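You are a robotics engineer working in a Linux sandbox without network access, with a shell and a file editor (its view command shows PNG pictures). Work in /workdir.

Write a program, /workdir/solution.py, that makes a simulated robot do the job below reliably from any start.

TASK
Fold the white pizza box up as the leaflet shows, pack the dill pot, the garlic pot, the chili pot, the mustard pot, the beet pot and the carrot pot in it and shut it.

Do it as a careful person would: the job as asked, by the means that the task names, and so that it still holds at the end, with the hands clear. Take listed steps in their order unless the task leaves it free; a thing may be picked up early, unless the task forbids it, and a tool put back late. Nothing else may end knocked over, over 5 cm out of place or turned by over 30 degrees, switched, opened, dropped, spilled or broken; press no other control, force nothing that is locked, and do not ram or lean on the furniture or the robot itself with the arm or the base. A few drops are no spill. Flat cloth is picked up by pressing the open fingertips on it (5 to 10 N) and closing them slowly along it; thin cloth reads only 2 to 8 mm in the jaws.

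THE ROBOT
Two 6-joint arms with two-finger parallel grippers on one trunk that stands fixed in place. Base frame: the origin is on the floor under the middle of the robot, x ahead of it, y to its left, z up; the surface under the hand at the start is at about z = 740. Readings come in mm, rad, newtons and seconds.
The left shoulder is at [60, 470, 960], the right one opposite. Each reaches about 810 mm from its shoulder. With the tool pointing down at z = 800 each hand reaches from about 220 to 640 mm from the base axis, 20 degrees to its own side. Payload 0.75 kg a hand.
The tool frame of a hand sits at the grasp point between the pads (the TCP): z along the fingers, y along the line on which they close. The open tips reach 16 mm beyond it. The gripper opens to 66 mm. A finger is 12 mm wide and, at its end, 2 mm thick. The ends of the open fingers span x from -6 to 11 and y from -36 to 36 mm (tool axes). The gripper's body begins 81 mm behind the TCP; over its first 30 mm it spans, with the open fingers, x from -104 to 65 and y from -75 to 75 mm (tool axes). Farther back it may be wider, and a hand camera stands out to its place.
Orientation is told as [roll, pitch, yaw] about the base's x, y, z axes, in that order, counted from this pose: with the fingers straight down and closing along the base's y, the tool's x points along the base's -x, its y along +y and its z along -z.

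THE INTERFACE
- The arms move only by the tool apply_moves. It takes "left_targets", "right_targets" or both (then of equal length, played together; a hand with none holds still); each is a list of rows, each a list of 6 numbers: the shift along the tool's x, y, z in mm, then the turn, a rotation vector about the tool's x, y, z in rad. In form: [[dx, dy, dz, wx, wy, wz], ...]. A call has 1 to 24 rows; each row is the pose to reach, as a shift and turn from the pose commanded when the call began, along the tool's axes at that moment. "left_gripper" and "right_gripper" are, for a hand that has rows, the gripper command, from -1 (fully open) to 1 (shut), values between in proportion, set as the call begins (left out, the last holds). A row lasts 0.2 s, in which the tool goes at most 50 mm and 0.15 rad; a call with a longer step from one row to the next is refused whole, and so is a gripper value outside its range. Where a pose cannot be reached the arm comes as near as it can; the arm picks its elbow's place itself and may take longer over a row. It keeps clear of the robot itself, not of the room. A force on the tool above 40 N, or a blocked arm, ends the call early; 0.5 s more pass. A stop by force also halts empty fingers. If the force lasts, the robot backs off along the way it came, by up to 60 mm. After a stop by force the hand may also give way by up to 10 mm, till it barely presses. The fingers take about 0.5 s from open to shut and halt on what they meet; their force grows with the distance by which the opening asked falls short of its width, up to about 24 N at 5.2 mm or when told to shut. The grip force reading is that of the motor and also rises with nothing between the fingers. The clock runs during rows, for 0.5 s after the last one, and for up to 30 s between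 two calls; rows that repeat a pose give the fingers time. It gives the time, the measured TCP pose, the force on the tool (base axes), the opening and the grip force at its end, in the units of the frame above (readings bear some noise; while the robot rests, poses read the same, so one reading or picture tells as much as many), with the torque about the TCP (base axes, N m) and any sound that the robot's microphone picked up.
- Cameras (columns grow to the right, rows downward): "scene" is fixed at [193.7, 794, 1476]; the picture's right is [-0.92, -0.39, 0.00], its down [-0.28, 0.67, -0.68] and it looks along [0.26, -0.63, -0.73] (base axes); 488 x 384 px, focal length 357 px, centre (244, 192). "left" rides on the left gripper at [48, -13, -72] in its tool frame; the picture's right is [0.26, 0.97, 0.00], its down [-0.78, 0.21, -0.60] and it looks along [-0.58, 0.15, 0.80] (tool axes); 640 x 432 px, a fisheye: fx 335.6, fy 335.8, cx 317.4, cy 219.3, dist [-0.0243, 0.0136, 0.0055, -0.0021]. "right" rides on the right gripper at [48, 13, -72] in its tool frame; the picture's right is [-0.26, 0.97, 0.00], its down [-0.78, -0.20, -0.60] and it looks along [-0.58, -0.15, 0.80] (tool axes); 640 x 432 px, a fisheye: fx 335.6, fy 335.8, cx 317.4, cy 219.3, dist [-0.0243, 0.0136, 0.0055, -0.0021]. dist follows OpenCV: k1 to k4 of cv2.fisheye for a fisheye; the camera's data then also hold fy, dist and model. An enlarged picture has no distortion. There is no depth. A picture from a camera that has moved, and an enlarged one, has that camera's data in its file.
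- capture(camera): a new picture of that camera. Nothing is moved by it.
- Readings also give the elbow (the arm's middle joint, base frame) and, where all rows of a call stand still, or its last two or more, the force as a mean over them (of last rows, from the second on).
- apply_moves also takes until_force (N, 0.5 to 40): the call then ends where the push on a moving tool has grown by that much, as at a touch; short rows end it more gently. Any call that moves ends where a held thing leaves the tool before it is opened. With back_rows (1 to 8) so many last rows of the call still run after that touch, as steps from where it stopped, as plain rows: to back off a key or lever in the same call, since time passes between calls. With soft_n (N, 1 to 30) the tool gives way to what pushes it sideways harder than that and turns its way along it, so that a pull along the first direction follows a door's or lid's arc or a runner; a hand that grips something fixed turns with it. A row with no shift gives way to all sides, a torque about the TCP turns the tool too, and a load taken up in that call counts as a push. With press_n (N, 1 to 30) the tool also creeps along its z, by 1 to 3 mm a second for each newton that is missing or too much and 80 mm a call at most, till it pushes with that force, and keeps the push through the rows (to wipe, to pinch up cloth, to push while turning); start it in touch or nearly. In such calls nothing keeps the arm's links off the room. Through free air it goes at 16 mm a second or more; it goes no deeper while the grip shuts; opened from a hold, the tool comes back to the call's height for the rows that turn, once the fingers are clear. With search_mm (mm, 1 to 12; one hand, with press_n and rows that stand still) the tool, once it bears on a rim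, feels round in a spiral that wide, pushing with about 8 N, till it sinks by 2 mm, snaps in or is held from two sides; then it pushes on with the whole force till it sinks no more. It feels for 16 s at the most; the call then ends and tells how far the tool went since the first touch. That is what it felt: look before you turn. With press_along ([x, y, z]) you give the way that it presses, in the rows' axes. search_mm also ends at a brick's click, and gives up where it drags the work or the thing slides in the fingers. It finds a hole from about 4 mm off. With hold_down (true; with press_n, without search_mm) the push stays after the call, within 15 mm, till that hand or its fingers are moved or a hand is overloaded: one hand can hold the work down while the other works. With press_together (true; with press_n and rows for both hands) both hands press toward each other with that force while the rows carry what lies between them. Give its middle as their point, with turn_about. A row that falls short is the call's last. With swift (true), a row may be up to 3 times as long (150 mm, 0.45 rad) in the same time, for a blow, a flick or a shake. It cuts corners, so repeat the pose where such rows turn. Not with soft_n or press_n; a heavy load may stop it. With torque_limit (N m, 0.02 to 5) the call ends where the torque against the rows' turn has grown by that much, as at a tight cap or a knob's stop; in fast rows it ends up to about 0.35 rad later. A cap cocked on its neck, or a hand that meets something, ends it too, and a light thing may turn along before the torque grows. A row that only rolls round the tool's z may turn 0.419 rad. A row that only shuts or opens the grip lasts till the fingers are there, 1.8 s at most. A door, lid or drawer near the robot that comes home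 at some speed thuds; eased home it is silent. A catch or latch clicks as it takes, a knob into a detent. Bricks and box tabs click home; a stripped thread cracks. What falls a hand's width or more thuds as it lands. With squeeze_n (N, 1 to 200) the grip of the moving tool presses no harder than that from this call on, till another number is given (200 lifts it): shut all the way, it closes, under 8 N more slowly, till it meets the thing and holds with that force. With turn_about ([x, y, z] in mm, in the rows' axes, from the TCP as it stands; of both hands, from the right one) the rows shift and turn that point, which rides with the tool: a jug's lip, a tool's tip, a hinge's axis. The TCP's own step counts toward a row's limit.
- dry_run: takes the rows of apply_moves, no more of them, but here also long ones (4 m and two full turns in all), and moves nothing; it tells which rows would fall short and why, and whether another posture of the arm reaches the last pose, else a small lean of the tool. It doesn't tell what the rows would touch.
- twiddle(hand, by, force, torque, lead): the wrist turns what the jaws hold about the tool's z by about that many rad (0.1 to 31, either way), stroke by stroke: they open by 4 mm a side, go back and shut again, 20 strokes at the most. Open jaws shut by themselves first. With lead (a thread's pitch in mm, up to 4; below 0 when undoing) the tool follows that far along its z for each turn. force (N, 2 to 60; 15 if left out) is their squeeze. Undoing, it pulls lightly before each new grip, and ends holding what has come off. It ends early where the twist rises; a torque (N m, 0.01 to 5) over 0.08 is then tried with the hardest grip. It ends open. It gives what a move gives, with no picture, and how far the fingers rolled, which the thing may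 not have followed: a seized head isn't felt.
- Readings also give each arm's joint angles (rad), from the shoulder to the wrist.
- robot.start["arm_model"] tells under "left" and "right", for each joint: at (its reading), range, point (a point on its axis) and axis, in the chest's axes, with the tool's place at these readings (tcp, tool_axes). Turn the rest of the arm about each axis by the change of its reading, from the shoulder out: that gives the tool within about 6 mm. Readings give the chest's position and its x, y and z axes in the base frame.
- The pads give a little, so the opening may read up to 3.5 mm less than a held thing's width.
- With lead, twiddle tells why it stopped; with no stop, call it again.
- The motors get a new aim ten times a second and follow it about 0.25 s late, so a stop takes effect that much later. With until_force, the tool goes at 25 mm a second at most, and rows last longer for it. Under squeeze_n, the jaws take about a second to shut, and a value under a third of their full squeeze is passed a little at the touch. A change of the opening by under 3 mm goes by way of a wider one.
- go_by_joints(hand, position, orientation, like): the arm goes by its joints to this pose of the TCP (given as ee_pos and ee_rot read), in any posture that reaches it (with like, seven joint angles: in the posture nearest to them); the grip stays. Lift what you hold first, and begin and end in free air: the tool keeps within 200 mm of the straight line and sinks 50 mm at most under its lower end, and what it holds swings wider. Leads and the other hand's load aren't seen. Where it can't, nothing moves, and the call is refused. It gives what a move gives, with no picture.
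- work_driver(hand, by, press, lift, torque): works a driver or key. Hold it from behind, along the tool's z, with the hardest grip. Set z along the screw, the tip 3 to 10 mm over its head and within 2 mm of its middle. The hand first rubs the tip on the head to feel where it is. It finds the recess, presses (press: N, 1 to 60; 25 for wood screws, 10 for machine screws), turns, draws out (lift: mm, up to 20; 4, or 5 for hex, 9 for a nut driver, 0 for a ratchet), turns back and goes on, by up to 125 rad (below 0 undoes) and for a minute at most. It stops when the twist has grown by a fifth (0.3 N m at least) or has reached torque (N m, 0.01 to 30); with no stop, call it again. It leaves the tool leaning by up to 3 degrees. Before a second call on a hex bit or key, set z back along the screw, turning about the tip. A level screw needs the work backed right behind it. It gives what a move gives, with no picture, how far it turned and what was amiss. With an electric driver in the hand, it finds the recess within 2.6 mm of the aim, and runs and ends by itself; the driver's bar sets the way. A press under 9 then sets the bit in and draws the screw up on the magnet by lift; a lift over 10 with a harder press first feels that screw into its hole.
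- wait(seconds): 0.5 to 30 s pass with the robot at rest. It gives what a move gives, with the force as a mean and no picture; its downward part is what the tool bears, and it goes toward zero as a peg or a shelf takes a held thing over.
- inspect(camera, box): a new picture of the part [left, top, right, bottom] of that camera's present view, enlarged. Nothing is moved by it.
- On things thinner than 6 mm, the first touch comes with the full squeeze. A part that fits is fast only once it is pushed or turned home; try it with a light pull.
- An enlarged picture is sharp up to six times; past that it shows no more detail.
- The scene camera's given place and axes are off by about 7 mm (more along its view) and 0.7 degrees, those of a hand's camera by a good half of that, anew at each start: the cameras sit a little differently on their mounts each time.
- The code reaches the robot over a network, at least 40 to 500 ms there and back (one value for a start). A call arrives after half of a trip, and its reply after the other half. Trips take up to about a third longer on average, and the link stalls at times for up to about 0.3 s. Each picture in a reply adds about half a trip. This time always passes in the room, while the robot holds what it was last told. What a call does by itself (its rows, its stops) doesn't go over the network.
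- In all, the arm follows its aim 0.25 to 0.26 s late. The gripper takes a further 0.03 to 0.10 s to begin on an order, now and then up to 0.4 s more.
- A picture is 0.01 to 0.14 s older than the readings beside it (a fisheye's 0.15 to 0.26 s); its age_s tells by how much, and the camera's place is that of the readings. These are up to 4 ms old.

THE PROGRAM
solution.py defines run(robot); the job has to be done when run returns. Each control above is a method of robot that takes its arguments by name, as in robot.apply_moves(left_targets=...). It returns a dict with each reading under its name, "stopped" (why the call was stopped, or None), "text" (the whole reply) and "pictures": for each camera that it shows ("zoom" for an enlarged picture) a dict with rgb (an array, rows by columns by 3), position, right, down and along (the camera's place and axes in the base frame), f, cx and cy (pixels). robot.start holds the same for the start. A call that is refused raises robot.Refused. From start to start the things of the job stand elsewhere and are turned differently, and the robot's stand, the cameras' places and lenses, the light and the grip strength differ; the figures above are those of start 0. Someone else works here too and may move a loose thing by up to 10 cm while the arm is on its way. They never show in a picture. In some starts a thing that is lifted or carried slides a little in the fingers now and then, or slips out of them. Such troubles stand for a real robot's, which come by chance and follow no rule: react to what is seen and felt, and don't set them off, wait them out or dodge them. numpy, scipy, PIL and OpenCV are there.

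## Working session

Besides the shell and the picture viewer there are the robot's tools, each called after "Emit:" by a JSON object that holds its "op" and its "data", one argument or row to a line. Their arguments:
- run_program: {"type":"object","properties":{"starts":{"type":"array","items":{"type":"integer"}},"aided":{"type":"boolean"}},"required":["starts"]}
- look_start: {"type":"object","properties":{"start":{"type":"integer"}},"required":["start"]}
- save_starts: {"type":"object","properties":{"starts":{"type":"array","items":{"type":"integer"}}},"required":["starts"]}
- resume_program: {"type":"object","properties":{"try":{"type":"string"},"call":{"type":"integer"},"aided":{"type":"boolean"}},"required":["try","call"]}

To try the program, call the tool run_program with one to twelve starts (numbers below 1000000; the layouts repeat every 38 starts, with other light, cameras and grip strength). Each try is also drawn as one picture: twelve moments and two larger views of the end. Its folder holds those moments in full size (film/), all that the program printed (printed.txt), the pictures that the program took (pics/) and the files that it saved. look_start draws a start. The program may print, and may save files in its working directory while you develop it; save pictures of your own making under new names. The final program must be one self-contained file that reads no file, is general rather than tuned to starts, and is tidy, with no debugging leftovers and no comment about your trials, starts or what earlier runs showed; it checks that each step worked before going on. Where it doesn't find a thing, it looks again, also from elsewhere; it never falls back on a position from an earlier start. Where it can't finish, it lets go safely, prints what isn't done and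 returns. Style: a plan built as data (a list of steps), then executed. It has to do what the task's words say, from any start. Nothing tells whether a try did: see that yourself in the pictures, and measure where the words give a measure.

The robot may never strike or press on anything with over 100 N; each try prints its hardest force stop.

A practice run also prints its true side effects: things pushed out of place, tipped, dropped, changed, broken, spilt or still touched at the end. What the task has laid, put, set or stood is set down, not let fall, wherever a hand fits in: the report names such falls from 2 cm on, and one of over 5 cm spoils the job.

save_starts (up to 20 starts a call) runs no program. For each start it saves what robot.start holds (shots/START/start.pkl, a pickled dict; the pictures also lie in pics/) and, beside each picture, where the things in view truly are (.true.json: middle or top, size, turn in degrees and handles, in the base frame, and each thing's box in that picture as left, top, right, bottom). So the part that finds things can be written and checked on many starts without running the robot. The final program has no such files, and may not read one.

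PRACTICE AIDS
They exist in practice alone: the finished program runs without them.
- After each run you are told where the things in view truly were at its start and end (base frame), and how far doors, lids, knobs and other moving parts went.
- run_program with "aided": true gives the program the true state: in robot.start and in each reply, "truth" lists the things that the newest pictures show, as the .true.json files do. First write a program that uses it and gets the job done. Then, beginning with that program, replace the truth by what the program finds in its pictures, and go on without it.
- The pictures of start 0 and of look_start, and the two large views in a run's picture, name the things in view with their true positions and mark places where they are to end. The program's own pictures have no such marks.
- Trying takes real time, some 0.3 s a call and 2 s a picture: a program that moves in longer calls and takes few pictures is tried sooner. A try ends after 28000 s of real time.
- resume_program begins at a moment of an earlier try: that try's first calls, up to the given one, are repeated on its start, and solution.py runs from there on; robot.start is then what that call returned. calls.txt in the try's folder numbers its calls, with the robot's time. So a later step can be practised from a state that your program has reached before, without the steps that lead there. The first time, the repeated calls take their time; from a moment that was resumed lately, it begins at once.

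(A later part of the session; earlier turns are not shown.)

Emit:
{"op": "run_program", "data": {
  "starts": [48,47,52,57,64,67,70,72,73,75,42,45],
  "aided": true
}}

```text
start 48: the program ran to its end; ended at 2816 s after 1736 calls; force stops 5, the hardest at 40 N; side effects: none; picture: runs/059_start48/film.png
truly, at the start (base frame, mm): white pizza box middle [358.0, 170.0, 741.0], turned -20.0 degrees; dill pot middle [459.0, -259.0, 752.0], turned 154.0 degrees; white pizza box inside top [359.0, 172.0, 743.0], turned -20.0 degrees; garlic pot middle [485.0, -184.0, 752.0], turned 53.0 degrees; chili pot middle [598.0, -262.0, 752.0], turned 88.0 degrees; mustard pot middle [444.0, -101.0, 752.0], turned -92.0 degrees; beet pot middle [318.0, -115.0, 752.0], turned -152.0 degrees; carrot pot middle [386.0, -203.0, 752.0], turned 23.0 degrees; wiper cage middle [340.0, -390.0, 768.0], turned -70.0 degrees; white pizza box front wall middle [319.0, 61.0, 741.0], turned to -0.0 degrees (shut 90.0, open 0.0); white pizza box wall top middle [310.0, 36.0, 741.0], turned to -0.0 degrees (shut 90.0, open 0.0); white pizza box left front ear middle [214.0, 98.0, 741.0], turned to -0.0 degrees (shut 90.0, open 0.0); white pizza box inner wall middle [300.0, 10.0, 741.0], turned to 0.0 degrees (shut 90.0, open 0.0); white pizza box left side middle [254.0, 208.0, 741.0], turned to 0.0 degrees (shut 90.0, open 0.0); white pizza box right front ear middle [422.0, 22.0, 741.0], turned to -0.0 degrees (shut 90.0, open 0.0); white pizza box right side middle [462.0, 132.0, 741.0], turned to 0.0 degrees (shut 90.0, open 0.0)
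truly, at the end (base frame, mm): white pizza box middle [404.0, 206.0, 741.0], turned -5.0 degrees; white pizza box inside top [404.0, 208.0, 743.0], turned -5.0 degrees; wiper cage middle [340.0, -390.0, 768.0], turned -70.0 degrees; white pizza box back wall middle [412.0, 298.0, 766.0], turned to 88.0 degrees (shut 90.0, open 0.0); white pizza box lid middle [404.0, 213.0, 786.0], turned to 94.2 degrees (shut 90.0, open 0.0); white pizza box left lid wing middle [323.0, 218.0, 767.0], turned to 89.9 degrees (shut 90.0, open 0.0); white pizza box left side middle [318.0, 214.0, 766.0], turned to 89.6 degrees (shut 90.0, open 0.0); white pizza box wall top middle [396.0, 118.0, 790.0], turned to 85.3 degrees (shut 90.0, open 0.0); cone sieve middle [330.0, -515.0, 769.0], turned -90.0 degrees; white pizza box right side middle [490.0, 199.0, 766.0], turned to 89.6 degrees (shut 90.0, open 0.0); white pizza box inner wall middle [396.0, 122.0, 766.0], turned to 93.8 degrees (shut 90.0, open 0.0); white pizza box front wall middle [396.0, 115.0, 766.0], turned to 89.4 degrees (shut 90.0, open 0.0); spouted bowl middle [499.0, -460.0, 773.0], turned -90.0 degrees; flat lid middle [309.0, 584.0, 764.0], turned -88.0 degrees; flat lid middle [392.0, 586.0, 764.0], turned -89.0 degrees; screw band middle [480.0, 568.0, 747.0], turned -90.0 degrees
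truly, parts that move: white pizza box front wall turns from 90 (shut) to 0 (open) degrees: -0 at the start, -3.6 to 93.5 on the way, 89.4 at the end; white pizza box wall top turns from 90 (shut) to 0 (open) degrees: -0 at the start, -0.4 to 88.1 on the way, 85.3 at the end; white pizza box left front ear turns from 90 (shut) to 0 (open) degrees: -0 at the start, -14.3 to 131.1 on the way, 89.6 at the end; white pizza box inner wall turns from 90 (shut) to 0 (open) degrees: 0 at the start, 0 to 125.7 on the way, 93.8 at the end; white pizza box left side turns from 90 (shut) to 0 (open) degrees: 0 at the start, 0 to 141.4 on the way, 89.6 at the end; white pizza box right front ear turns from 90 (shut) to 0 (open) degrees: -0 at the start, -9.6 to 135.8 on the way, 89.6 at the end; white pizza box right side turns from 90 (shut) to 0 (open) degrees: 0 at the start, 0 to 139.1 on the way, 89.6 at the end; white pizza box left back ear turns from 90 (shut) to 0 (open) degrees: 0 at the start, -14.3 to 151 on the way, 89.4 at the end
The box is folded, packed and shut.

start 47: the program ran to its end; ended at 3211 s after 1628 calls; force stops 1, the hardest at 40 N; side effects: none; picture: runs/059_start47/film.png
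truly, at the start (base frame, mm): white pizza box middle [453.0, 257.0, 741.0], turned 24.0 degrees; dill pot middle [578.0, -103.0, 752.0], turned -162.0 degrees; white pizza box inside top [452.0, 259.0, 743.0], turned 24.0 degrees; garlic pot middle [274.0, -113.0, 752.0], turned 128.0 degrees; chili pot middle [575.0, -27.0, 752.0], turned 118.0 degrees; mustard pot middle [305.0, 35.0, 752.0], turned -59.0 degrees; beet pot middle [456.0, -42.0, 752.0], turned -48.0 degrees; carrot pot middle [476.0, -160.0, 752.0], turned 92.0 degrees; wiper cage middle [340.0, -240.0, 768.0], turned -70.0 degrees; spouted bowl middle [499.0, -310.0, 773.0], turned -90.0 degrees; cone sieve middle [330.0, -365.0, 769.0], turned -90.0 degrees; white pizza box left side middle [351.0, 213.0, 741.0], turned to 0.0 degrees (shut 90.0, open 0.0); white pizza box left front ear middle [398.0, 105.0, 741.0], turned to -0.0 degrees (shut 90.0, open 0.0); white pizza box left back ear middle [305.0, 318.0, 741.0], turned to 0.0 degrees (shut 90.0, open 0.0); white pizza box inner wall middle [521.0, 101.0, 741.0], turned to 0.0 degrees (shut 90.0, open 0.0); white pizza box front wall middle [499.0, 151.0, 741.0], turned to -0.0 degrees (shut 90.0, open 0.0)
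truly, at the end (base frame, mm): white pizza box middle [411.0, 208.0, 741.0], turned -4.0 degrees; white pizza box inside top [411.0, 210.0, 743.0], turned -4.0 degrees; cone sieve middle [330.0, -365.0, 769.0], turned -90.0 degrees; wiper cage middle [340.0, -240.0, 768.0], turned -70.0 degrees; white pizza box lid middle [411.0, 215.0, 786.0], turned to 94.6 degrees (shut 90.0, open 0.0); white pizza box back wall middle [418.0, 300.0, 766.0], turned to 87.5 degrees (shut 90.0, open 0.0); white pizza box left lid wing middle [330.0, 219.0, 767.0], turned to 92.6 degrees (shut 90.0, open 0.0); white pizza box left side middle [324.0, 215.0, 766.0], turned to 89.6 degrees (shut 90.0, open 0.0); spouted bowl middle [499.0, -310.0, 773.0], turned -90.0 degrees; orange seal ring middle [300.0, -463.0, 744.0], turned -90.0 degrees; white pizza box wall top middle [404.0, 120.0, 790.0], turned to 78.7 degrees (shut 90.0, open 0.0); white pizza box right side middle [497.0, 201.0, 766.0], turned to 89.6 degrees (shut 90.0, open 0.0); white pizza box inner wall middle [404.0, 124.0, 767.0], turned to 100.3 degrees (shut 90.0, open 0.0); white pizza box front wall middle [404.0, 117.0, 766.0], turned to 89.5 degrees (shut 90.0, open 0.0); strainer stand middle [460.0, -525.0, 793.0], turned -90.0 degrees; juice cup middle [310.0, -660.0, 767.0], turned -90.0 degrees
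truly, parts that move: white pizza box left side turns from 90 (shut) to 0 (open) degrees: 0 at the start, 0 to 141.2 on the way, 89.6 at the end; white pizza box left front ear turns from 90 (shut) to 0 (open) degrees: -0 at the start, -14 to 132.7 on the way, 90.2 at the end; white pizza box left back ear turns from 90 (shut) to 0 (open) degrees: 0 at the start, -14 to 151.3 on the way, 89.6 at the end; white pizza box inner wall turns from 90 (shut) to 0 (open) degrees: 0 at the start, -0.1 to 141 on the way, 100.3 at the end; white pizza box front wall turns from 90 (shut) to 0 (open) degrees: -0 at the start, -0.5 to 91 on the way, 89.5 at the end; white pizza box back wall turns from 90 (shut) to 0 (open) degrees: -0 at the start, -0.5 to 87.5 on the way, 87.5 at the end; white pizza box right back ear turns from 90 (shut) to 0 (open) degrees: 0 at the start, -6.2 to 152.9 on the way, 89.8 at the end; white pizza box lid turns from 90 (shut) to 0 (open) degrees: 0 at the start, -1.4 to 94.7 on the way, 94.6 at the end
The box is folded, packed and shut.

start 52: the program ran to its end; ended at 3023 s after 1787 calls; force stops 4, the hardest at 44 N; side effects: none; picture: runs/059_start52/film.png
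truly, at the start (base frame, mm): white pizza box middle [450.0, 65.0, 741.0], turned 10.0 degrees; dill pot middle [430.0, -200.0, 752.0], turned 166.0 degrees; white pizza box inside top [450.0, 66.0, 743.0], turned 10.0 degrees; garlic pot middle [287.0, -143.0, 752.0], turned 102.0 degrees; chili pot middle [277.0, -63.0, 752.0], turned -139.0 degrees; mustard pot middle [598.0, -139.0, 752.0], turned 112.0 degrees; beet pot middle [459.0, -267.0, 752.0], turned -1.0 degrees; carrot pot middle [613.0, -266.0, 752.0], turned 88.0 degrees; wiper cage middle [340.0, -340.0, 768.0], turned -70.0 degrees; spouted bowl middle [499.0, -410.0, 773.0], turned -90.0 degrees; cone sieve middle [330.0, -465.0, 769.0], turned -90.0 degrees; white pizza box inner wall middle [480.0, -103.0, 741.0], turned to 0.0 degrees (shut 90.0, open 0.0); white pizza box left side middle [341.0, 45.0, 741.0], turned to 0.0 degrees (shut 90.0, open 0.0); white pizza box wall top middle [475.0, -76.0, 741.0], turned to -0.0 degrees (shut 90.0, open 0.0); white pizza box left front ear middle [362.0, -70.0, 741.0], turned to -0.0 degrees (shut 90.0, open 0.0); white pizza box left back ear middle [321.0, 159.0, 741.0], turned to 0.0 degrees (shut 90.0, open 0.0)
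truly, at the end (base frame, mm): white pizza box middle [400.0, 200.0, 741.0], turned -7.0 degrees; white pizza box inside top [401.0, 202.0, 743.0], turned -7.0 degrees; wiper cage middle [340.0, -340.0, 768.0], turned -70.0 degrees; white pizza box left back ear middle [352.0, 295.0, 766.0], turned to 89.4 degrees (shut 90.0, open 0.0); white pizza box lid middle [401.0, 207.0, 786.0], turned to 94.6 degrees (shut 90.0, open 0.0); white pizza box back wall middle [411.0, 292.0, 766.0], turned to 87.6 degrees (shut 90.0, open 0.0); white pizza box left lid wing middle [320.0, 214.0, 767.0], turned to 92.0 degrees (shut 90.0, open 0.0); white pizza box left side middle [314.0, 210.0, 766.0], turned to 89.6 degrees (shut 90.0, open 0.0); cone sieve middle [330.0, -465.0, 769.0], turned -90.0 degrees; white pizza box wall top middle [390.0, 112.0, 790.0], turned to 79.0 degrees (shut 90.0, open 0.0); spouted bowl middle [499.0, -410.0, 773.0], turned -90.0 degrees; white pizza box right side middle [487.0, 190.0, 766.0], turned to 89.6 degrees (shut 90.0, open 0.0); white pizza box inner wall middle [391.0, 116.0, 767.0], turned to 100.0 degrees (shut 90.0, open 0.0); white pizza box front wall middle [390.0, 109.0, 766.0], turned to 89.5 degrees (shut 90.0, open 0.0); orange seal ring middle [300.0, -563.0, 744.0], turned -90.0 degrees; strainer stand middle [460.0, -625.0, 793.0], turned -90.0 degrees
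truly, parts that move: white pizza box inner wall turns from 90 (shut) to 0 (open) degrees: 0 at the start, -0.8 to 136.5 on the way, 100 at the end; white pizza box left side turns from 90 (shut) to 0 (open) degrees: 0 at the start, 0 to 141.3 on the way, 89.6 at the end; white pizza box wall top turns from 90 (shut) to 0 (open) degrees: -0 at the start, -0.9 to 82.1 on the way, 79 at the end; white pizza box left front ear turns from 90 (shut) to 0 (open) degrees: -0 at the start, -14.1 to 134.5 on the way, 89.8 at the end; white pizza box left back ear turns from 90 (shut) to 0 (open) degrees: 0 at the start, -14.1 to 149.6 on the way, 89.4 at the end; white pizza box back wall turns from 90 (shut) to 0 (open) degrees: -0 at the start, -0.5 to 87.6 on the way, 87.6 at the end; white pizza box left lid wing turns from 90 (shut) to 0 (open) degrees: 0 at the start, 0 to 155 on the way, 92 at the end; white pizza box lid turns from 90 (shut) to 0 (open) degrees: 0 at the start, -1.5 to 94.6 on the way, 94.6 at the end
Trouble (pack the six pots): the mustard pot is not in the fingers
The box is folded, packed and shut.

start 57: the program ran to its end; ended at 2793 s after 1664 calls; force stops 1, the hardest at 40 N; side effects: none; picture: runs/059_start57/film.png
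truly, at the start (base frame, mm): white pizza box middle [447.0, 289.0, 741.0], turned 35.0 degrees; dill pot middle [618.0, 116.0, 752.0], turned 42.0 degrees; white pizza box inside top [446.0, 291.0, 743.0], turned 35.0 degrees; garlic pot middle [344.0, -6.0, 752.0], turned -96.0 degrees; chili pot middle [364.0, 68.0, 752.0], turned 9.0 degrees; mustard pot middle [512.0, -117.0, 752.0], turned 126.0 degrees; beet pot middle [274.0, -35.0, 752.0], turned 66.0 degrees; carrot pot middle [579.0, -10.0, 752.0], turned -82.0 degrees; white pizza box left side middle [356.0, 226.0, 741.0], turned to 0.0 degrees (shut 90.0, open 0.0); wiper cage middle [340.0, -190.0, 768.0], turned -70.0 degrees; white pizza box left back ear middle [290.0, 320.0, 741.0], turned to 0.0 degrees (shut 90.0, open 0.0); white pizza box left front ear middle [424.0, 130.0, 741.0], turned to -0.0 degrees (shut 90.0, open 0.0); white pizza box back wall middle [380.0, 384.0, 741.0], turned to -0.0 degrees (shut 90.0, open 0.0); white pizza box front wall middle [513.0, 194.0, 741.0], turned to -0.0 degrees (shut 90.0, open 0.0); white pizza box wall top middle [529.0, 172.0, 741.0], turned to -0.0 degrees (shut 90.0, open 0.0); white pizza box inner wall middle [544.0, 150.0, 741.0], turned to 0.0 degrees (shut 90.0, open 0.0)
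truly, at the end (base frame, mm): white pizza box inside top [409.0, 206.0, 743.0], turned -7.0 degrees; cone sieve middle [330.0, -315.0, 769.0], turned -90.0 degrees; white pizza box left back ear middle [360.0, 299.0, 766.0], turned to 89.4 degrees (shut 90.0, open 0.0); white pizza box lid middle [410.0, 211.0, 786.0], turned to 94.4 degrees (shut 90.0, open 0.0); white pizza box back wall middle [420.0, 296.0, 766.0], turned to 87.8 degrees (shut 90.0, open 0.0); white pizza box left lid wing middle [329.0, 218.0, 767.0], turned to 92.7 degrees (shut 90.0, open 0.0); white pizza box left side middle [323.0, 215.0, 766.0], turned to 89.6 degrees (shut 90.0, open 0.0); wiper cage middle [340.0, -190.0, 768.0], turned -70.0 degrees; orange seal ring middle [300.0, -413.0, 744.0], turned -90.0 degrees; white pizza box wall top middle [398.0, 116.0, 790.0], turned to 79.6 degrees (shut 90.0, open 0.0); spouted bowl middle [499.0, -260.0, 773.0], turned -90.0 degrees; strainer stand middle [460.0, -475.0, 793.0], turned -90.0 degrees; white pizza box right side middle [495.0, 193.0, 766.0], turned to 89.6 degrees (shut 90.0, open 0.0); white pizza box inner wall middle [398.0, 120.0, 767.0], turned to 99.4 degrees (shut 90.0, open 0.0); white pizza box front wall middle [397.0, 113.0, 766.0], turned to 89.5 degrees (shut 90.0, open 0.0); juice cup middle [310.0, -610.0, 767.0], turned -90.0 degrees
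truly, parts that move: white pizza box left side turns from 90 (shut) to 0 (open) degrees: 0 at the start, 0 to 142.4 on the way, 89.6 at the end; white pizza box left back ear turns from 90 (shut) to 0 (open) degrees: 0 at the start, -17.7 to 149.3 on the way, 89.4 at the end; white pizza box left front ear turns from 90 (shut) to 0 (open) degrees: -0 at the start, -17.7 to 131.3 on the way, 90 at the end; white pizza box back wall turns from 90 (shut) to 0 (open) degrees: -0 at the start, -0.7 to 87.8 on the way, 87.8 at the end; white pizza box front wall turns from 90 (shut) to 0 (open) degrees: -0 at the start, -0.3 to 97.5 on the way, 89.5 at the end; white pizza box wall top turns from 90 (shut) to 0 (open) degrees: -0 at the start, -0.7 to 81.8 on the way, 79.6 at the end; white pizza box inner wall turns from 90 (shut) to 0 (open) degrees: 0 at the start, -0.1 to 145 on the way, 99.4 at the end; white pizza box left lid wing turns from 90 (shut) to 0 (open) degrees: 0 at the start, 0 to 156.1 on the way, 92.7 at the end
Not yet done: fold up the front wall
Trouble (pack the six pots): the beet pot is not in the fingers
The box is folded, packed and shut.

start 64: the program ran to its end; ended at 3041 s after 1645 calls; force stops 0; side effects: none; picture: runs/059_start64/film.png
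truly, at the start (base frame, mm): white pizza box middle [407.0, 150.0, 741.0], turned 10.0 degrees; dill pot middle [525.0, -227.0, 752.0], turned -114.0 degrees; white pizza box inside top [406.0, 152.0, 743.0], turned 10.0 degrees; garlic pot middle [634.0, -77.0, 752.0], turned 101.0 degrees; chili pot middle [314.0, -107.0, 752.0], turned 86.0 degrees; mustard pot middle [328.0, -42.0, 752.0], turned 163.0 degrees; beet pot middle [443.0, -162.0, 752.0], turned 65.0 degrees; carrot pot middle [531.0, -130.0, 752.0], turned -83.0 degrees; white pizza box left side middle [298.0, 130.0, 741.0], turned to 0.0 degrees (shut 90.0, open 0.0); wiper cage middle [390.0, -340.0, 768.0], turned -70.0 degrees; white pizza box left back ear middle [277.0, 244.0, 741.0], turned to 0.0 degrees (shut 90.0, open 0.0); white pizza box back wall middle [386.0, 264.0, 741.0], turned to -0.0 degrees (shut 90.0, open 0.0); white pizza box left front ear middle [319.0, 15.0, 741.0], turned to -0.0 degrees (shut 90.0, open 0.0); white pizza box inner wall middle [437.0, -17.0, 741.0], turned to 0.0 degrees (shut 90.0, open 0.0); white pizza box front wall middle [428.0, 36.0, 741.0], turned to -0.0 degrees (shut 90.0, open 0.0); white pizza box wall top middle [433.0, 9.0, 741.0], turned to -0.0 degrees (shut 90.0, open 0.0)
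truly, at the end (base frame, mm): white pizza box middle [411.0, 199.0, 741.0], turned -6.0 degrees; white pizza box inside top [411.0, 201.0, 743.0], turned -6.0 degrees; white pizza box left back ear middle [361.0, 293.0, 766.0], turned to 89.4 degrees (shut 90.0, open 0.0); wiper cage middle [390.0, -340.0, 768.0], turned -70.0 degrees; white pizza box lid middle [412.0, 206.0, 786.0], turned to 94.6 degrees (shut 90.0, open 0.0); white pizza box back wall middle [420.0, 291.0, 766.0], turned to 87.5 degrees (shut 90.0, open 0.0); white pizza box left lid wing middle [331.0, 212.0, 767.0], turned to 94.3 degrees (shut 90.0, open 0.0); white pizza box left side middle [325.0, 208.0, 766.0], turned to 89.6 degrees (shut 90.0, open 0.0); cone sieve middle [380.0, -465.0, 769.0], turned -90.0 degrees; white pizza box wall top middle [402.0, 111.0, 790.0], turned to 78.1 degrees (shut 90.0, open 0.0); white pizza box right side middle [497.0, 190.0, 766.0], turned to 89.6 degrees (shut 90.0, open 0.0); white pizza box inner wall middle [403.0, 115.0, 767.0], turned to 100.9 degrees (shut 90.0, open 0.0); white pizza box front wall middle [402.0, 108.0, 766.0], turned to 89.5 degrees (shut 90.0, open 0.0); spouted bowl middle [549.0, -410.0, 773.0], turned -90.0 degrees; orange seal ring middle [350.0, -563.0, 744.0], turned -90.0 degrees; flat lid middle [358.0, 624.0, 764.0], turned -90.0 degrees
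truly, parts that move: white pizza box left side turns from 90 (shut) to 0 (open) degrees: 0 at the start, 0 to 143.6 on the way, 89.6 at the end; white pizza box left back ear turns from 90 (shut) to 0 (open) degrees: 0 at the start, -21 to 148.3 on the way, 89.4 at the end; white pizza box back wall turns from 90 (shut) to 0 (open) degrees: -0 at the start, -0.5 to 87.5 on the way, 87.5 at the end; white pizza box left front ear turns from 90 (shut) to 0 (open) degrees: -0 at the start, -21 to 129.8 on the way, 89.6 at the end; white pizza box inner wall turns from 90 (shut) to 0 (open) degrees: 0 at the start, -0.3 to 132 on the way, 100.9 at the end; white pizza box front wall turns from 90 (shut) to 0 (open) degrees: -0 at the start, -0.2 to 92.5 on the way, 89.5 at the end; white pizza box wall top turns from 90 (shut) to 0 (open) degrees: -0 at the start, -1 to 81 on the way, 78.1 at the end; white pizza box lid turns from 90 (shut) to 0 (open) degrees: 0 at the start, -1.5 to 94.7 on the way, 94.6 at the end
The box is folded, packed and shut.

start 67: the program ran to its end; ended at 3071 s after 1777 calls; force stops 5, the hardest at 54 N; side effects: none; picture: runs/059_start67/film.png
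truly, at the start (base frame, mm): white pizza box middle [448.0, 228.0, 741.0], turned 29.0 degrees; dill pot middle [323.0, -76.0, 752.0], turned -102.0 degrees; white pizza box inside top [447.0, 230.0, 743.0], turned 29.0 degrees; garlic pot middle [418.0, -128.0, 752.0], turned 95.0 degrees; chili pot middle [614.0, -127.0, 752.0], turned 113.0 degrees; mustard pot middle [526.0, -27.0, 752.0], turned -67.0 degrees; beet pot middle [522.0, -137.0, 752.0], turned 1.0 degrees; carrot pot middle [343.0, -157.0, 752.0], turned 77.0 degrees; white pizza box left side middle [351.0, 175.0, 741.0], turned to 0.0 degrees (shut 90.0, open 0.0); wiper cage middle [340.0, -290.0, 768.0], turned -70.0 degrees; white pizza box left front ear middle [409.0, 72.0, 741.0], turned to -0.0 degrees (shut 90.0, open 0.0); white pizza box left back ear middle [296.0, 275.0, 741.0], turned to 0.0 degrees (shut 90.0, open 0.0); white pizza box front wall middle [504.0, 127.0, 741.0], turned to -0.0 degrees (shut 90.0, open 0.0); white pizza box wall top middle [518.0, 103.0, 741.0], turned to -0.0 degrees (shut 90.0, open 0.0); white pizza box back wall middle [392.0, 330.0, 741.0], turned to -0.0 degrees (shut 90.0, open 0.0); white pizza box inner wall middle [531.0, 80.0, 741.0], turned to 0.0 degrees (shut 90.0, open 0.0)
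truly, at the end (base frame, mm): white pizza box middle [406.0, 204.0, 741.0], turned -6.0 degrees; white pizza box inside top [406.0, 206.0, 743.0], turned -6.0 degrees; white pizza box left back ear middle [355.0, 298.0, 766.0], turned to 89.4 degrees (shut 90.0, open 0.0); wiper cage middle [340.0, -290.0, 768.0], turned -70.0 degrees; white pizza box back wall middle [415.0, 296.0, 766.0], turned to 87.6 degrees (shut 90.0, open 0.0); white pizza box lid middle [407.0, 211.0, 786.0], turned to 94.5 degrees (shut 90.0, open 0.0); cone sieve middle [330.0, -415.0, 769.0], turned -90.0 degrees; white pizza box left lid wing middle [325.0, 216.0, 767.0], turned to 92.0 degrees (shut 90.0, open 0.0); white pizza box left side middle [320.0, 212.0, 766.0], turned to 89.6 degrees (shut 90.0, open 0.0); white pizza box wall top middle [397.0, 116.0, 790.0], turned to 81.5 degrees (shut 90.0, open 0.0); spouted bowl middle [499.0, -360.0, 773.0], turned -90.0 degrees; white pizza box right side middle [492.0, 195.0, 766.0], turned to 89.6 degrees (shut 90.0, open 0.0); white pizza box inner wall middle [398.0, 120.0, 767.0], turned to 97.5 degrees (shut 90.0, open 0.0); white pizza box front wall middle [397.0, 113.0, 766.0], turned to 89.5 degrees (shut 90.0, open 0.0); orange seal ring middle [300.0, -513.0, 744.0], turned -90.0 degrees; strainer stand middle [460.0, -575.0, 793.0], turned -90.0 degrees
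truly, parts that move: white pizza box left side turns from 90 (shut) to 0 (open) degrees: 0 at the start, 0 to 141.5 on the way, 89.6 at the end; white pizza box left front ear turns from 90 (shut) to 0 (open) degrees: -0 at the start, -14.6 to 136.7 on the way, 89.6 at the end; white pizza box left back ear turns from 90 (shut) to 0 (open) degrees: 0 at the start, -14.6 to 148.4 on the way, 89.4 at the end; white pizza box front wall turns from 90 (shut) to 0 (open) degrees: -0 at the start, -0.3 to 91.5 on the way, 89.5 at the end; white pizza box wall top turns from 90 (shut) to 0 (open) degrees: -0 at the start, -0.7 to 84.8 on the way, 81.5 at the end; white pizza box back wall turns from 90 (shut) to 0 (open) degrees: -0 at the start, -0.7 to 87.6 on the way, 87.6 at the end; white pizza box inner wall turns from 90 (shut) to 0 (open) degrees: 0 at the start, -0.4 to 145.9 on the way, 97.5 at the end; white pizza box right back ear turns from 90 (shut) to 0 (open) degrees: 0 at the start, -12.7 to 150.7 on the way, 89.5 at the end
Not yet done: roll the inner wall over until its tabs click
Trouble (roll the inner wall over until its tabs click): the left hand met something
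The box is folded, packed and shut.

start 70: the program ran to its end; ended at 3822 s after 1827 calls; force stops 1, the hardest at 40 N; side effects: none; picture: runs/059_start70/film.png
truly, at the start (base frame, mm): white pizza box middle [431.0, 189.0, 741.0], turned 25.0 degrees; dill pot middle [335.0, -73.0, 752.0], turned 151.0 degrees; white pizza box inside top [430.0, 191.0, 743.0], turned 25.0 degrees; garlic pot middle [612.0, -216.0, 752.0], turned 96.0 degrees; chili pot middle [521.0, -249.0, 752.0], turned 130.0 degrees; mustard pot middle [333.0, -165.0, 752.0], turned 145.0 degrees; beet pot middle [410.0, -164.0, 752.0], turned 25.0 degrees; carrot pot middle [559.0, -71.0, 752.0], turned -21.0 degrees; wiper cage middle [390.0, -340.0, 768.0], turned -70.0 degrees; white pizza box left front ear middle [379.0, 37.0, 741.0], turned to -0.0 degrees (shut 90.0, open 0.0); white pizza box left side middle [330.0, 143.0, 741.0], turned to 0.0 degrees (shut 90.0, open 0.0); white pizza box inner wall middle [502.0, 35.0, 741.0], turned to 0.0 degrees (shut 90.0, open 0.0); white pizza box wall top middle [490.0, 59.0, 741.0], turned to -0.0 degrees (shut 90.0, open 0.0); white pizza box front wall middle [479.0, 84.0, 741.0], turned to -0.0 degrees (shut 90.0, open 0.0); white pizza box left back ear middle [282.0, 248.0, 741.0], turned to 0.0 degrees (shut 90.0, open 0.0); cone sieve middle [380.0, -465.0, 769.0], turned -90.0 degrees
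truly, at the end (base frame, mm): white pizza box middle [407.0, 206.0, 741.0], turned -6.0 degrees; white pizza box inside top [408.0, 208.0, 743.0], turned -6.0 degrees; wiper cage middle [390.0, -340.0, 768.0], turned -70.0 degrees; white pizza box lid middle [408.0, 213.0, 786.0], turned to 94.3 degrees (shut 90.0, open 0.0); white pizza box back wall middle [417.0, 298.0, 766.0], turned to 87.8 degrees (shut 90.0, open 0.0); white pizza box left lid wing middle [326.0, 219.0, 767.0], turned to 90.5 degrees (shut 90.0, open 0.0); white pizza box left side middle [321.0, 215.0, 766.0], turned to 89.6 degrees (shut 90.0, open 0.0); cone sieve middle [380.0, -465.0, 769.0], turned -90.0 degrees; white pizza box wall top middle [398.0, 118.0, 790.0], turned to 86.7 degrees (shut 90.0, open 0.0); white pizza box right side middle [494.0, 198.0, 766.0], turned to 89.6 degrees (shut 90.0, open 0.0); white pizza box inner wall middle [399.0, 122.0, 766.0], turned to 92.4 degrees (shut 90.0, open 0.0); white pizza box front wall middle [398.0, 115.0, 766.0], turned to 89.4 degrees (shut 90.0, open 0.0); spouted bowl middle [549.0, -410.0, 773.0], turned -90.0 degrees; orange seal ring middle [350.0, -563.0, 744.0], turned -90.0 degrees; flat lid middle [362.0, 634.0, 764.0], turned -90.0 degrees; flat lid middle [445.0, 633.0, 764.0], turned -89.0 degrees
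truly, parts that move: white pizza box left front ear turns from 90 (shut) to 0 (open) degrees: -0 at the start, -14.8 to 129.6 on the way, 89.6 at the end; white pizza box left side turns from 90 (shut) to 0 (open) degrees: 0 at the start, 0 to 141.6 on the way, 89.6 at the end; white pizza box inner wall turns from 90 (shut) to 0 (open) degrees: 0 at the start, -0.2 to 136.4 on the way, 92.4 at the end; white pizza box wall top turns from 90 (shut) to 0 (open) degrees: -0 at the start, -0.4 to 89.8 on the way, 86.7 at the end; white pizza box front wall turns from 90 (shut) to 0 (open) degrees: -0 at the start, -2.4 to 90.6 on the way, 89.4 at the end; white pizza box left back ear turns from 90 (shut) to 0 (open) degrees: 0 at the start, -14.8 to 150.4 on the way, 89.7 at the end; white pizza box back wall turns from 90 (shut) to 0 (open) degrees: -0 at the start, -0.4 to 87.8 on the way, 87.8 at the end; white pizza box left lid wing turns from 90 (shut) to 0 (open) degrees: 0 at the start, 0 to 152.4 on the way, 90.5 at the end
Trouble (pack the six pots): the mustard pot is not in the fingers
The box is folded, packed and shut.

start 72: the program ran to its end; ended at 1287 s after 787 calls; force stops 1, the hardest at 42 N; side effects: none; picture: runs/059_start72/film.png
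truly, at the start (base frame, mm): white pizza box middle [464.0, 158.0, 741.0], turned -7.0 degrees; dill pot middle [372.0, -181.0, 752.0], turned 20.0 degrees; white pizza box inside top [464.0, 160.0, 743.0], turned -7.0 degrees; garlic pot middle [383.0, -260.0, 752.0], turned 27.0 degrees; chili pot middle [521.0, -215.0, 752.0], turned 172.0 degrees; mustard pot middle [289.0, -91.0, 752.0], turned -41.0 degrees; beet pot middle [558.0, -126.0, 752.0], turned -165.0 degrees; carrot pot middle [595.0, -243.0, 752.0], turned -148.0 degrees; white pizza box left front ear middle [339.0, 56.0, 741.0], turned to -0.0 degrees (shut 90.0, open 0.0); white pizza box left side middle [354.0, 173.0, 741.0], turned to 0.0 degrees (shut 90.0, open 0.0); white pizza box front wall middle [449.0, 44.0, 741.0], turned to -0.0 degrees (shut 90.0, open 0.0); wiper cage middle [340.0, -390.0, 768.0], turned -70.0 degrees; white pizza box wall top middle [445.0, 16.0, 741.0], turned to -0.0 degrees (shut 90.0, open 0.0); white pizza box inner wall middle [442.0, -10.0, 741.0], turned to 0.0 degrees (shut 90.0, open 0.0); white pizza box left back ear middle [369.0, 287.0, 741.0], turned to 0.0 degrees (shut 90.0, open 0.0); white pizza box right front ear middle [558.0, 28.0, 741.0], turned to -0.0 degrees (shut 90.0, open 0.0)
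truly, at the end (base frame, mm): white pizza box middle [401.0, 189.0, 742.0], turned -7.0 degrees; dill pot middle [372.0, -181.0, 752.0], turned 20.0 degrees; white pizza box inside top [401.0, 191.0, 743.0], turned -7.0 degrees; garlic pot middle [383.0, -260.0, 752.0], turned 27.0 degrees; chili pot middle [521.0, -215.0, 752.0], turned 172.0 degrees; mustard pot middle [289.0, -91.0, 752.0], turned -41.0 degrees; beet pot middle [558.0, -126.0, 752.0], turned -165.0 degrees; carrot pot middle [595.0, -243.0, 752.0], turned -148.0 degrees; white pizza box inner wall middle [380.0, 26.0, 758.0], turned to 40.2 degrees (shut 90.0, open 0.0); white pizza box wall top middle [382.0, 47.0, 742.0], turned to 0.9 degrees (shut 90.0, open 0.0); white pizza box front wall middle [386.0, 74.0, 742.0], turned to 0.4 degrees (shut 90.0, open 0.0); white pizza box right front ear middle [456.0, 88.0, 774.0], turned to 79.7 degrees (shut 90.0, open 0.0); white pizza box left front ear middle [329.0, 103.0, 768.0], turned to 77.6 degrees (shut 90.0, open 0.0); wiper cage middle [340.0, -390.0, 768.0], turned -70.0 degrees; white pizza box right side middle [495.0, 177.0, 764.0], turned to 69.8 degrees (shut 90.0, open 0.0); white pizza box left side middle [313.0, 200.0, 766.0], turned to 84.9 degrees (shut 90.0, open 0.0)
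truly, parts that move: white pizza box left front ear turns from 90 (shut) to 0 (open) degrees: -0 at the start, -17.2 to 133.9 on the way, 77.6 at the end; white pizza box left side turns from 90 (shut) to 0 (open) degrees: 0 at the start, 0 to 142.2 on the way, 84.9 at the end; white pizza box front wall turns from 90 (shut) to 0 (open) degrees: -0 at the start, -0.5 to 2.8 on the way, 0.4 at the end; white pizza box wall top turns from 90 (shut) to 0 (open) degrees: -0 at the start, -1.1 to 14.4 on the way, 0.9 at the end; white pizza box inner wall turns from 90 (shut) to 0 (open) degrees: 0 at the start, -0.5 to 79.6 on the way, 40.2 at the end; white pizza box left back ear turns from 90 (shut) to 0 (open) degrees: 0 at the start, -17.2 to 150 on the way, 89.2 at the end; white pizza box right front ear turns from 90 (shut) to 0 (open) degrees: -0 at the start, -9 to 136.8 on the way, 79.7 at the end; white pizza box back wall turns from 90 (shut) to 0 (open) degrees: -0 at the start, -0.5 to 0.3 on the way, -0 at the end
Trouble (crease the inner wall): the left hand cannot reach there
The left hand is not clear: the left hand cannot reach there
Trouble (crease the inner wall): the left hand cannot reach there
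The left hand is not clear: the left hand cannot reach there
Trouble (crease the inner wall): the left hand cannot reach there
The left hand is not clear: the left hand cannot reach there
Not done: crease the inner wall; fold up the front wall; roll the inner wall over until its tabs click; fold up the right lid wing; fold up the left lid wing; fold up the lid flap; fold up the back wall and the lid; pack the six pots; shut the lid

start 73: the program ran to its end; ended at 2943 s after 1825 calls; force stops 1, the hardest at 40 N; side effects: none; picture: runs/059_start73/film.png
truly, at the start (base frame, mm): white pizza box middle [482.0, 101.0, 741.0], turned -6.0 degrees; dill pot middle [636.0, -288.0, 752.0], turned -56.0 degrees; white pizza box inside top [483.0, 103.0, 743.0], turned -6.0 degrees; garlic pot middle [510.0, -135.0, 752.0], turned -61.0 degrees; chili pot middle [404.0, -170.0, 752.0], turned -174.0 degrees; mustard pot middle [601.0, -213.0, 752.0], turned 162.0 degrees; beet pot middle [317.0, -73.0, 752.0], turned -174.0 degrees; carrot pot middle [485.0, -236.0, 752.0], turned -174.0 degrees; white pizza box left side middle [372.0, 112.0, 741.0], turned to 0.0 degrees (shut 90.0, open 0.0); white pizza box left front ear middle [361.0, -5.0, 741.0], turned to -0.0 degrees (shut 90.0, open 0.0); white pizza box front wall middle [471.0, -14.0, 741.0], turned to -0.0 degrees (shut 90.0, open 0.0); white pizza box wall top middle [468.0, -41.0, 741.0], turned to -0.0 degrees (shut 90.0, open 0.0); white pizza box left back ear middle [384.0, 227.0, 741.0], turned to 0.0 degrees (shut 90.0, open 0.0); white pizza box inner wall middle [465.0, -68.0, 741.0], turned to 0.0 degrees (shut 90.0, open 0.0); wiper cage middle [390.0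, -390.0, 768.0], turned -70.0 degrees; white pizza box back wall middle [494.0, 216.0, 741.0], turned to -0.0 degrees (shut 90.0, open 0.0)
truly, at the end (base frame, mm): white pizza box middle [408.0, 200.0, 741.0], turned -6.0 degrees; white pizza box inside top [408.0, 202.0, 743.0], turned -6.0 degrees; white pizza box left back ear middle [357.0, 294.0, 766.0], turned to 89.4 degrees (shut 90.0, open 0.0); wiper cage middle [390.0, -390.0, 768.0], turned -70.0 degrees; white pizza box lid middle [408.0, 207.0, 786.0], turned to 94.2 degrees (shut 90.0, open 0.0); white pizza box back wall middle [417.0, 292.0, 766.0], turned to 88.0 degrees (shut 90.0, open 0.0); white pizza box left lid wing middle [326.0, 212.0, 767.0], turned to 88.3 degrees (shut 90.0, open 0.0); white pizza box left side middle [321.0, 209.0, 766.0], turned to 89.6 degrees (shut 90.0, open 0.0); white pizza box wall top middle [399.0, 112.0, 790.0], turned to 82.7 degrees (shut 90.0, open 0.0); cone sieve middle [380.0, -515.0, 769.0], turned -90.0 degrees; white pizza box right side middle [494.0, 191.0, 766.0], turned to 89.6 degrees (shut 90.0, open 0.0); white pizza box inner wall middle [399.0, 116.0, 767.0], turned to 96.4 degrees (shut 90.0, open 0.0); white pizza box front wall middle [398.0, 109.0, 766.0], turned to 89.4 degrees (shut 90.0, open 0.0); spouted bowl middle [549.0, -460.0, 773.0], turned -90.0 degrees; flat lid middle [358.0, 596.0, 764.0], turned -92.0 degrees; flat lid middle [440.0, 593.0, 764.0], turned -93.0 degrees
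truly, parts that move: white pizza box left side turns from 90 (shut) to 0 (open) degrees: 0 at the start, 0 to 142.5 on the way, 89.6 at the end; white pizza box left front ear turns from 90 (shut) to 0 (open) degrees: -0 at the start, -18.1 to 134.7 on the way, 89.6 at the end; white pizza box front wall turns from 90 (shut) to 0 (open) degrees: -0 at the start, -3.6 to 92.9 on the way, 89.4 at the end; white pizza box wall top turns from 90 (shut) to 0 (open) degrees: -0 at the start, -1.5 to 85.8 on the way, 82.7 at the end; white pizza box left back ear turns from 90 (shut) to 0 (open) degrees: 0 at the start, -18 to 148 on the way, 89.4 at the end; white pizza box inner wall turns from 90 (shut) to 0 (open) degrees: 0 at the start, -0.2 to 132.1 on the way, 96.4 at the end; white pizza box back wall turns from 90 (shut) to 0 (open) degrees: -0 at the start, -0.5 to 88 on the way, 88 at the end; white pizza box right side turns from 90 (shut) to 0 (open) degrees: 0 at the start, 0 to 139.4 on the way, 89.6 at the end
Not yet done: roll the inner wall over until its tabs click
Trouble (pack the six pots): the carrot pot is not in the fingers
The box is folded, packed and shut.

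start 75: the program ran to its end; ended at 3537 s after 1836 calls; force stops 5, the hardest at 52 N; side effects: none; picture: runs/059_start75/film.png
truly, at the start (base frame, mm): white pizza box middle [417.0, 246.0, 741.0], turned -25.0 degrees; white pizza box inside top [418.0, 248.0, 743.0], turned -25.0 degrees; garlic pot middle [372.0, -98.0, 752.0], turned 135.0 degrees; chili pot middle [389.0, -11.0, 752.0], turned 24.0 degrees; mustard pot middle [447.0, -171.0, 752.0], turned -34.0 degrees; beet pot middle [280.0, 22.0, 752.0], turned -165.0 degrees; carrot pot middle [474.0, -91.0, 752.0], turned -82.0 degrees; white pizza box left side middle [318.0, 294.0, 741.0], turned to 0.0 degrees (shut 90.0, open 0.0); wiper cage middle [340.0, -240.0, 768.0], turned -70.0 degrees; white pizza box front wall middle [368.0, 142.0, 741.0], turned to -0.0 degrees (shut 90.0, open 0.0); white pizza box back wall middle [467.0, 351.0, 741.0], turned to -0.0 degrees (shut 90.0, open 0.0); white pizza box left front ear middle [267.0, 188.0, 741.0], turned to -0.0 degrees (shut 90.0, open 0.0); white pizza box left back ear middle [367.0, 398.0, 741.0], turned to 0.0 degrees (shut 90.0, open 0.0); white pizza box wall top middle [356.0, 117.0, 741.0], turned to -0.0 degrees (shut 90.0, open 0.0); white pizza box right side middle [517.0, 199.0, 741.0], turned to 0.0 degrees (shut 90.0, open 0.0); white pizza box inner wall middle [344.0, 93.0, 741.0], turned to 0.0 degrees (shut 90.0, open 0.0)
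truly, at the end (base frame, mm): white pizza box middle [410.0, 190.0, 741.0], turned -5.0 degrees; dill pot middle [462.0, 154.0, 755.0], turned -163.0 degrees; white pizza box inside top [410.0, 192.0, 743.0], turned -5.0 degrees; garlic pot middle [363.0, 231.0, 755.0], turned -164.0 degrees; chili pot middle [471.0, 220.0, 755.0], turned 82.0 degrees; mustard pot middle [355.0, 161.0, 755.0], turned 41.0 degrees; beet pot middle [415.0, 226.0, 755.0], turned -146.0 degrees; carrot pot middle [404.0, 156.0, 755.0], turned -12.0 degrees; white pizza box lid flap middle [419.0, 290.0, 954.0], turned to 74.1 degrees (shut 90.0, open 0.0); white pizza box left lid wing middle [338.0, 300.0, 866.0], turned to 91.1 degrees (shut 90.0, open 0.0); white pizza box lid middle [420.0, 311.0, 863.0], turned to 45.3 degrees (shut 90.0, open 0.0); white pizza box right lid wing middle [501.0, 286.0, 866.0], turned to 89.3 degrees (shut 90.0, open 0.0); cone sieve middle [330.0, -365.0, 769.0], turned -90.0 degrees; white pizza box left back ear middle [358.0, 284.0, 766.0], turned to 88.9 degrees (shut 90.0, open 0.0); wiper cage middle [340.0, -240.0, 768.0], turned -70.0 degrees; white pizza box back wall middle [419.0, 298.0, 759.0], turned to 46.5 degrees (shut 90.0, open 0.0)
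truly, parts that move: white pizza box left side turns from 90 (shut) to 0 (open) degrees: 0 at the start, 0 to 141.5 on the way, 89.4 at the end; white pizza box front wall turns from 90 (shut) to 0 (open) degrees: -0 at the start, -0.9 to 90.7 on the way, 89.4 at the end; white pizza box back wall turns from 90 (shut) to 0 (open) degrees: -0 at the start, -0.8 to 86.2 on the way, 46.5 at the end; white pizza box left front ear turns from 90 (shut) to 0 (open) degrees: -0 at the start, -14.6 to 135.6 on the way, 89.6 at the end; white pizza box left back ear turns from 90 (shut) to 0 (open) degrees: 0 at the start, -14.6 to 152 on the way, 88.9 at the end; white pizza box wall top turns from 90 (shut) to 0 (open) degrees: -0 at the start, -0.9 to 91.3 on the way, 91 at the end; white pizza box right side turns from 90 (shut) to 0 (open) degrees: 0 at the start, 0 to 140.2 on the way, 89.4 at the end; white pizza box inner wall turns from 90 (shut) to 0 (open) degrees: 0 at the start, -0.8 to 139.3 on the way, 88.2 at the end
Not yet done: roll the inner wall over until its tabs click
Not yet done: shut the lid
The box is folded, packed and shut.

start 42: the program ran to its end; ended at 3067 s after 1853 calls; force stops 2, the hardest at 40 N; side effects: none; picture: runs/059_start42/film.png
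truly, at the start (base frame, mm): white pizza box middle [418.0, 157.0, 741.0], turned 16.0 degrees; dill pot middle [409.0, -115.0, 752.0], turned -77.0 degrees; white pizza box inside top [417.0, 159.0, 743.0], turned 16.0 degrees; garlic pot middle [504.0, -96.0, 752.0], turned -161.0 degrees; chili pot middle [320.0, -152.0, 752.0], turned -91.0 degrees; mustard pot middle [612.0, -154.0, 752.0], turned 38.0 degrees; beet pot middle [408.0, -214.0, 752.0], turned 72.0 degrees; carrot pot middle [632.0, -269.0, 752.0], turned -69.0 degrees; wiper cage middle [390.0, -340.0, 768.0], turned -70.0 degrees; cone sieve middle [380.0, -465.0, 769.0], turned -90.0 degrees; white pizza box left side middle [311.0, 127.0, 741.0], turned to 0.0 degrees (shut 90.0, open 0.0); spouted bowl middle [549.0, -410.0, 773.0], turned -90.0 degrees; white pizza box left front ear middle [343.0, 14.0, 741.0], turned to -0.0 degrees (shut 90.0, open 0.0); white pizza box inner wall middle [464.0, -7.0, 741.0], turned to 0.0 degrees (shut 90.0, open 0.0); white pizza box left back ear middle [280.0, 238.0, 741.0], turned to 0.0 degrees (shut 90.0, open 0.0); white pizza box wall top middle [457.0, 19.0, 741.0], turned to -0.0 degrees (shut 90.0, open 0.0)
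truly, at the end (base frame, mm): white pizza box middle [404.0, 201.0, 741.0], turned -5.0 degrees; white pizza box inside top [404.0, 203.0, 743.0], turned -5.0 degrees; wiper cage middle [390.0, -340.0, 768.0], turned -70.0 degrees; white pizza box back wall middle [411.0, 293.0, 766.0], turned to 87.6 degrees (shut 90.0, open 0.0); white pizza box lid middle [404.0, 208.0, 786.0], turned to 94.6 degrees (shut 90.0, open 0.0); white pizza box left lid wing middle [323.0, 212.0, 767.0], turned to 91.7 degrees (shut 90.0, open 0.0); white pizza box left side middle [317.0, 208.0, 766.0], turned to 89.6 degrees (shut 90.0, open 0.0); cone sieve middle [380.0, -465.0, 769.0], turned -90.0 degrees; white pizza box wall top middle [396.0, 113.0, 790.0], turned to 85.8 degrees (shut 90.0, open 0.0); white pizza box right side middle [490.0, 194.0, 766.0], turned to 89.6 degrees (shut 90.0, open 0.0); white pizza box inner wall middle [396.0, 117.0, 766.0], turned to 93.3 degrees (shut 90.0, open 0.0); white pizza box front wall middle [396.0, 110.0, 766.0], turned to 89.4 degrees (shut 90.0, open 0.0); spouted bowl middle [549.0, -410.0, 773.0], turned -90.0 degrees; orange seal ring middle [350.0, -563.0, 744.0], turned -90.0 degrees; flat lid middle [358.0, 650.0, 764.0], turned -92.0 degrees; flat lid middle [440.0, 647.0, 764.0], turned -93.0 degrees
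truly, parts that move: white pizza box left side turns from 90 (shut) to 0 (open) degrees: 0 at the start, 0 to 144.5 on the way, 89.6 at the end; white pizza box left front ear turns from 90 (shut) to 0 (open) degrees: -0 at the start, -23.6 to 128.9 on the way, 89.6 at the end; white pizza box inner wall turns from 90 (shut) to 0 (open) degrees: 0 at the start, -0.2 to 141.9 on the way, 93.3 at the end; white pizza box left back ear turns from 90 (shut) to 0 (open) degrees: 0 at the start, -23.6 to 149 on the way, 89.4 at the end; white pizza box wall top turns from 90 (shut) to 0 (open) degrees: -0 at the start, -2.3 to 87.3 on the way, 85.8 at the end; white pizza box back wall turns from 90 (shut) to 0 (open) degrees: -0 at the start, -0.7 to 87.6 on the way, 87.6 at the end; white pizza box right side turns from 90 (shut) to 0 (open) degrees: 0 at the start, 0 to 138.3 on the way, 89.6 at the end; white pizza box right back ear turns from 90 (shut) to 0 (open) degrees: 0 at the start, -7.8 to 152.5 on the way, 89.7 at the end
Trouble (pack the six pots): the chili pot is not in the fingers
The box is folded, packed and shut.

start 45: the program ran to its end; ended at 3112 s after 1840 calls; force stops 1, the hardest at 40 N; side effects: tb pot3 on the floor; picture: runs/059_start45/film.png
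truly, at the start (base frame, mm): white pizza box middle [500.0, 340.0, 741.0], turned 33.0 degrees; dill pot middle [377.0, 94.0, 752.0], turned 72.0 degrees; white pizza box inside top [499.0, 341.0, 743.0], turned 33.0 degrees; garlic pot middle [524.0, -47.0, 752.0], turned -146.0 degrees; chili pot middle [401.0, -68.0, 752.0], turned 128.0 degrees; mustard pot middle [647.0, -106.0, 752.0], turned 47.0 degrees; beet pot middle [625.0, 79.0, 752.0], turned 31.0 degrees; carrot pot middle [479.0, 25.0, 752.0], turned -14.0 degrees; wiper cage middle [440.0, -190.0, 768.0], turned -70.0 degrees; white pizza box left side middle [407.0, 279.0, 741.0], turned to 0.0 degrees (shut 90.0, open 0.0); white pizza box left back ear middle [345.0, 376.0, 741.0], turned to 0.0 degrees (shut 90.0, open 0.0); white pizza box left front ear middle [471.0, 181.0, 741.0], turned to -0.0 degrees (shut 90.0, open 0.0); white pizza box back wall middle [437.0, 437.0, 741.0], turned to -0.0 degrees (shut 90.0, open 0.0); white pizza box front wall middle [563.0, 242.0, 741.0], turned to -0.0 degrees (shut 90.0, open 0.0); white pizza box wall top middle [578.0, 219.0, 741.0], turned to -0.0 degrees (shut 90.0, open 0.0); white pizza box inner wall middle [593.0, 197.0, 741.0], turned to 0.0 degrees (shut 90.0, open 0.0)
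truly, at the end (base frame, mm): white pizza box middle [404.0, 163.0, 741.0], turned -6.0 degrees; dill pot middle [465.0, -88.0, 752.0], turned 39.0 degrees; white pizza box inside top [404.0, 164.0, 743.0], turned -6.0 degrees; garlic pot middle [522.0, -56.0, 752.0], turned -130.0 degrees; chili pot middle [270.0, -95.0, 12.0], turned 96.0 degrees; mustard pot middle [647.0, -106.0, 752.0], turned 47.0 degrees; beet pot middle [346.0, -105.0, 752.0], turned 31.0 degrees; carrot pot middle [358.0, -31.0, 758.0], turned -12.0 degrees; white pizza box lid flap middle [427.0, 369.0, 934.0], turned to 72.9 degrees (shut 90.0, open 0.0); white pizza box left lid wing middle [341.0, 331.0, 859.0], turned to 92.0 degrees (shut 90.0, open 0.0); white pizza box lid middle [424.0, 336.0, 847.0], turned to 15.0 degrees (shut 90.0, open 0.0); white pizza box right lid wing middle [504.0, 312.0, 859.0], turned to 88.0 degrees (shut 90.0, open 0.0); white pizza box left back ear middle [354.0, 257.0, 766.0], turned to 90.0 degrees (shut 90.0, open 0.0); cone sieve middle [430.0, -315.0, 769.0], turned -90.0 degrees; white pizza box left side middle [317.0, 172.0, 766.0], turned to 88.8 degrees (shut 90.0, open 0.0); orange seal ring middle [400.0, -413.0, 744.0], turned -90.0 degrees
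truly, parts that move: white pizza box left side turns from 90 (shut) to 0 (open) degrees: 0 at the start, 0 to 142.2 on the way, 88.8 at the end; white pizza box left back ear turns from 90 (shut) to 0 (open) degrees: 0 at the start, -16.9 to 150.7 on the way, 90 at the end; white pizza box left front ear turns from 90 (shut) to 0 (open) degrees: -0 at the start, -17 to 132.9 on the way, 89.6 at the end; white pizza box back wall turns from 90 (shut) to 0 (open) degrees: -0 at the start, -0.9 to 43 on the way, 42.2 at the end; white pizza box front wall turns from 90 (shut) to 0 (open) degrees: -0 at the start, -0.3 to 91.4 on the way, 89.5 at the end; white pizza box wall top turns from 90 (shut) to 0 (open) degrees: -0 at the start, -1.5 to 82.5 on the way, 79.9 at the end; white pizza box inner wall turns from 90 (shut) to 0 (open) degrees: 0 at the start, -0.2 to 140.5 on the way, 99.1 at the end; white pizza box lid turns from 90 (shut) to 0 (open) degrees: -0 at the start, -1.4 to 33.1 on the way, 15 at the end
Trouble (move pots out of the way): the carrot pot is not in the fingers
Trouble (pack the six pots): not found: the chili pot
Trouble (pack the six pots): not found: the chili pot
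Trouble (pack the six pots): not found: the chili pot
Trouble (pack the six pots): not found: the chili pot
Trouble (pack the six pots): not found: the chili pot
Trouble (pack the six pots): not found: the chili pot
Trouble (pack the six pots): not found: the chili pot
Trouble (pack the six pots): not found: the chili pot
Not done: pack the six pots; shut the lid
```

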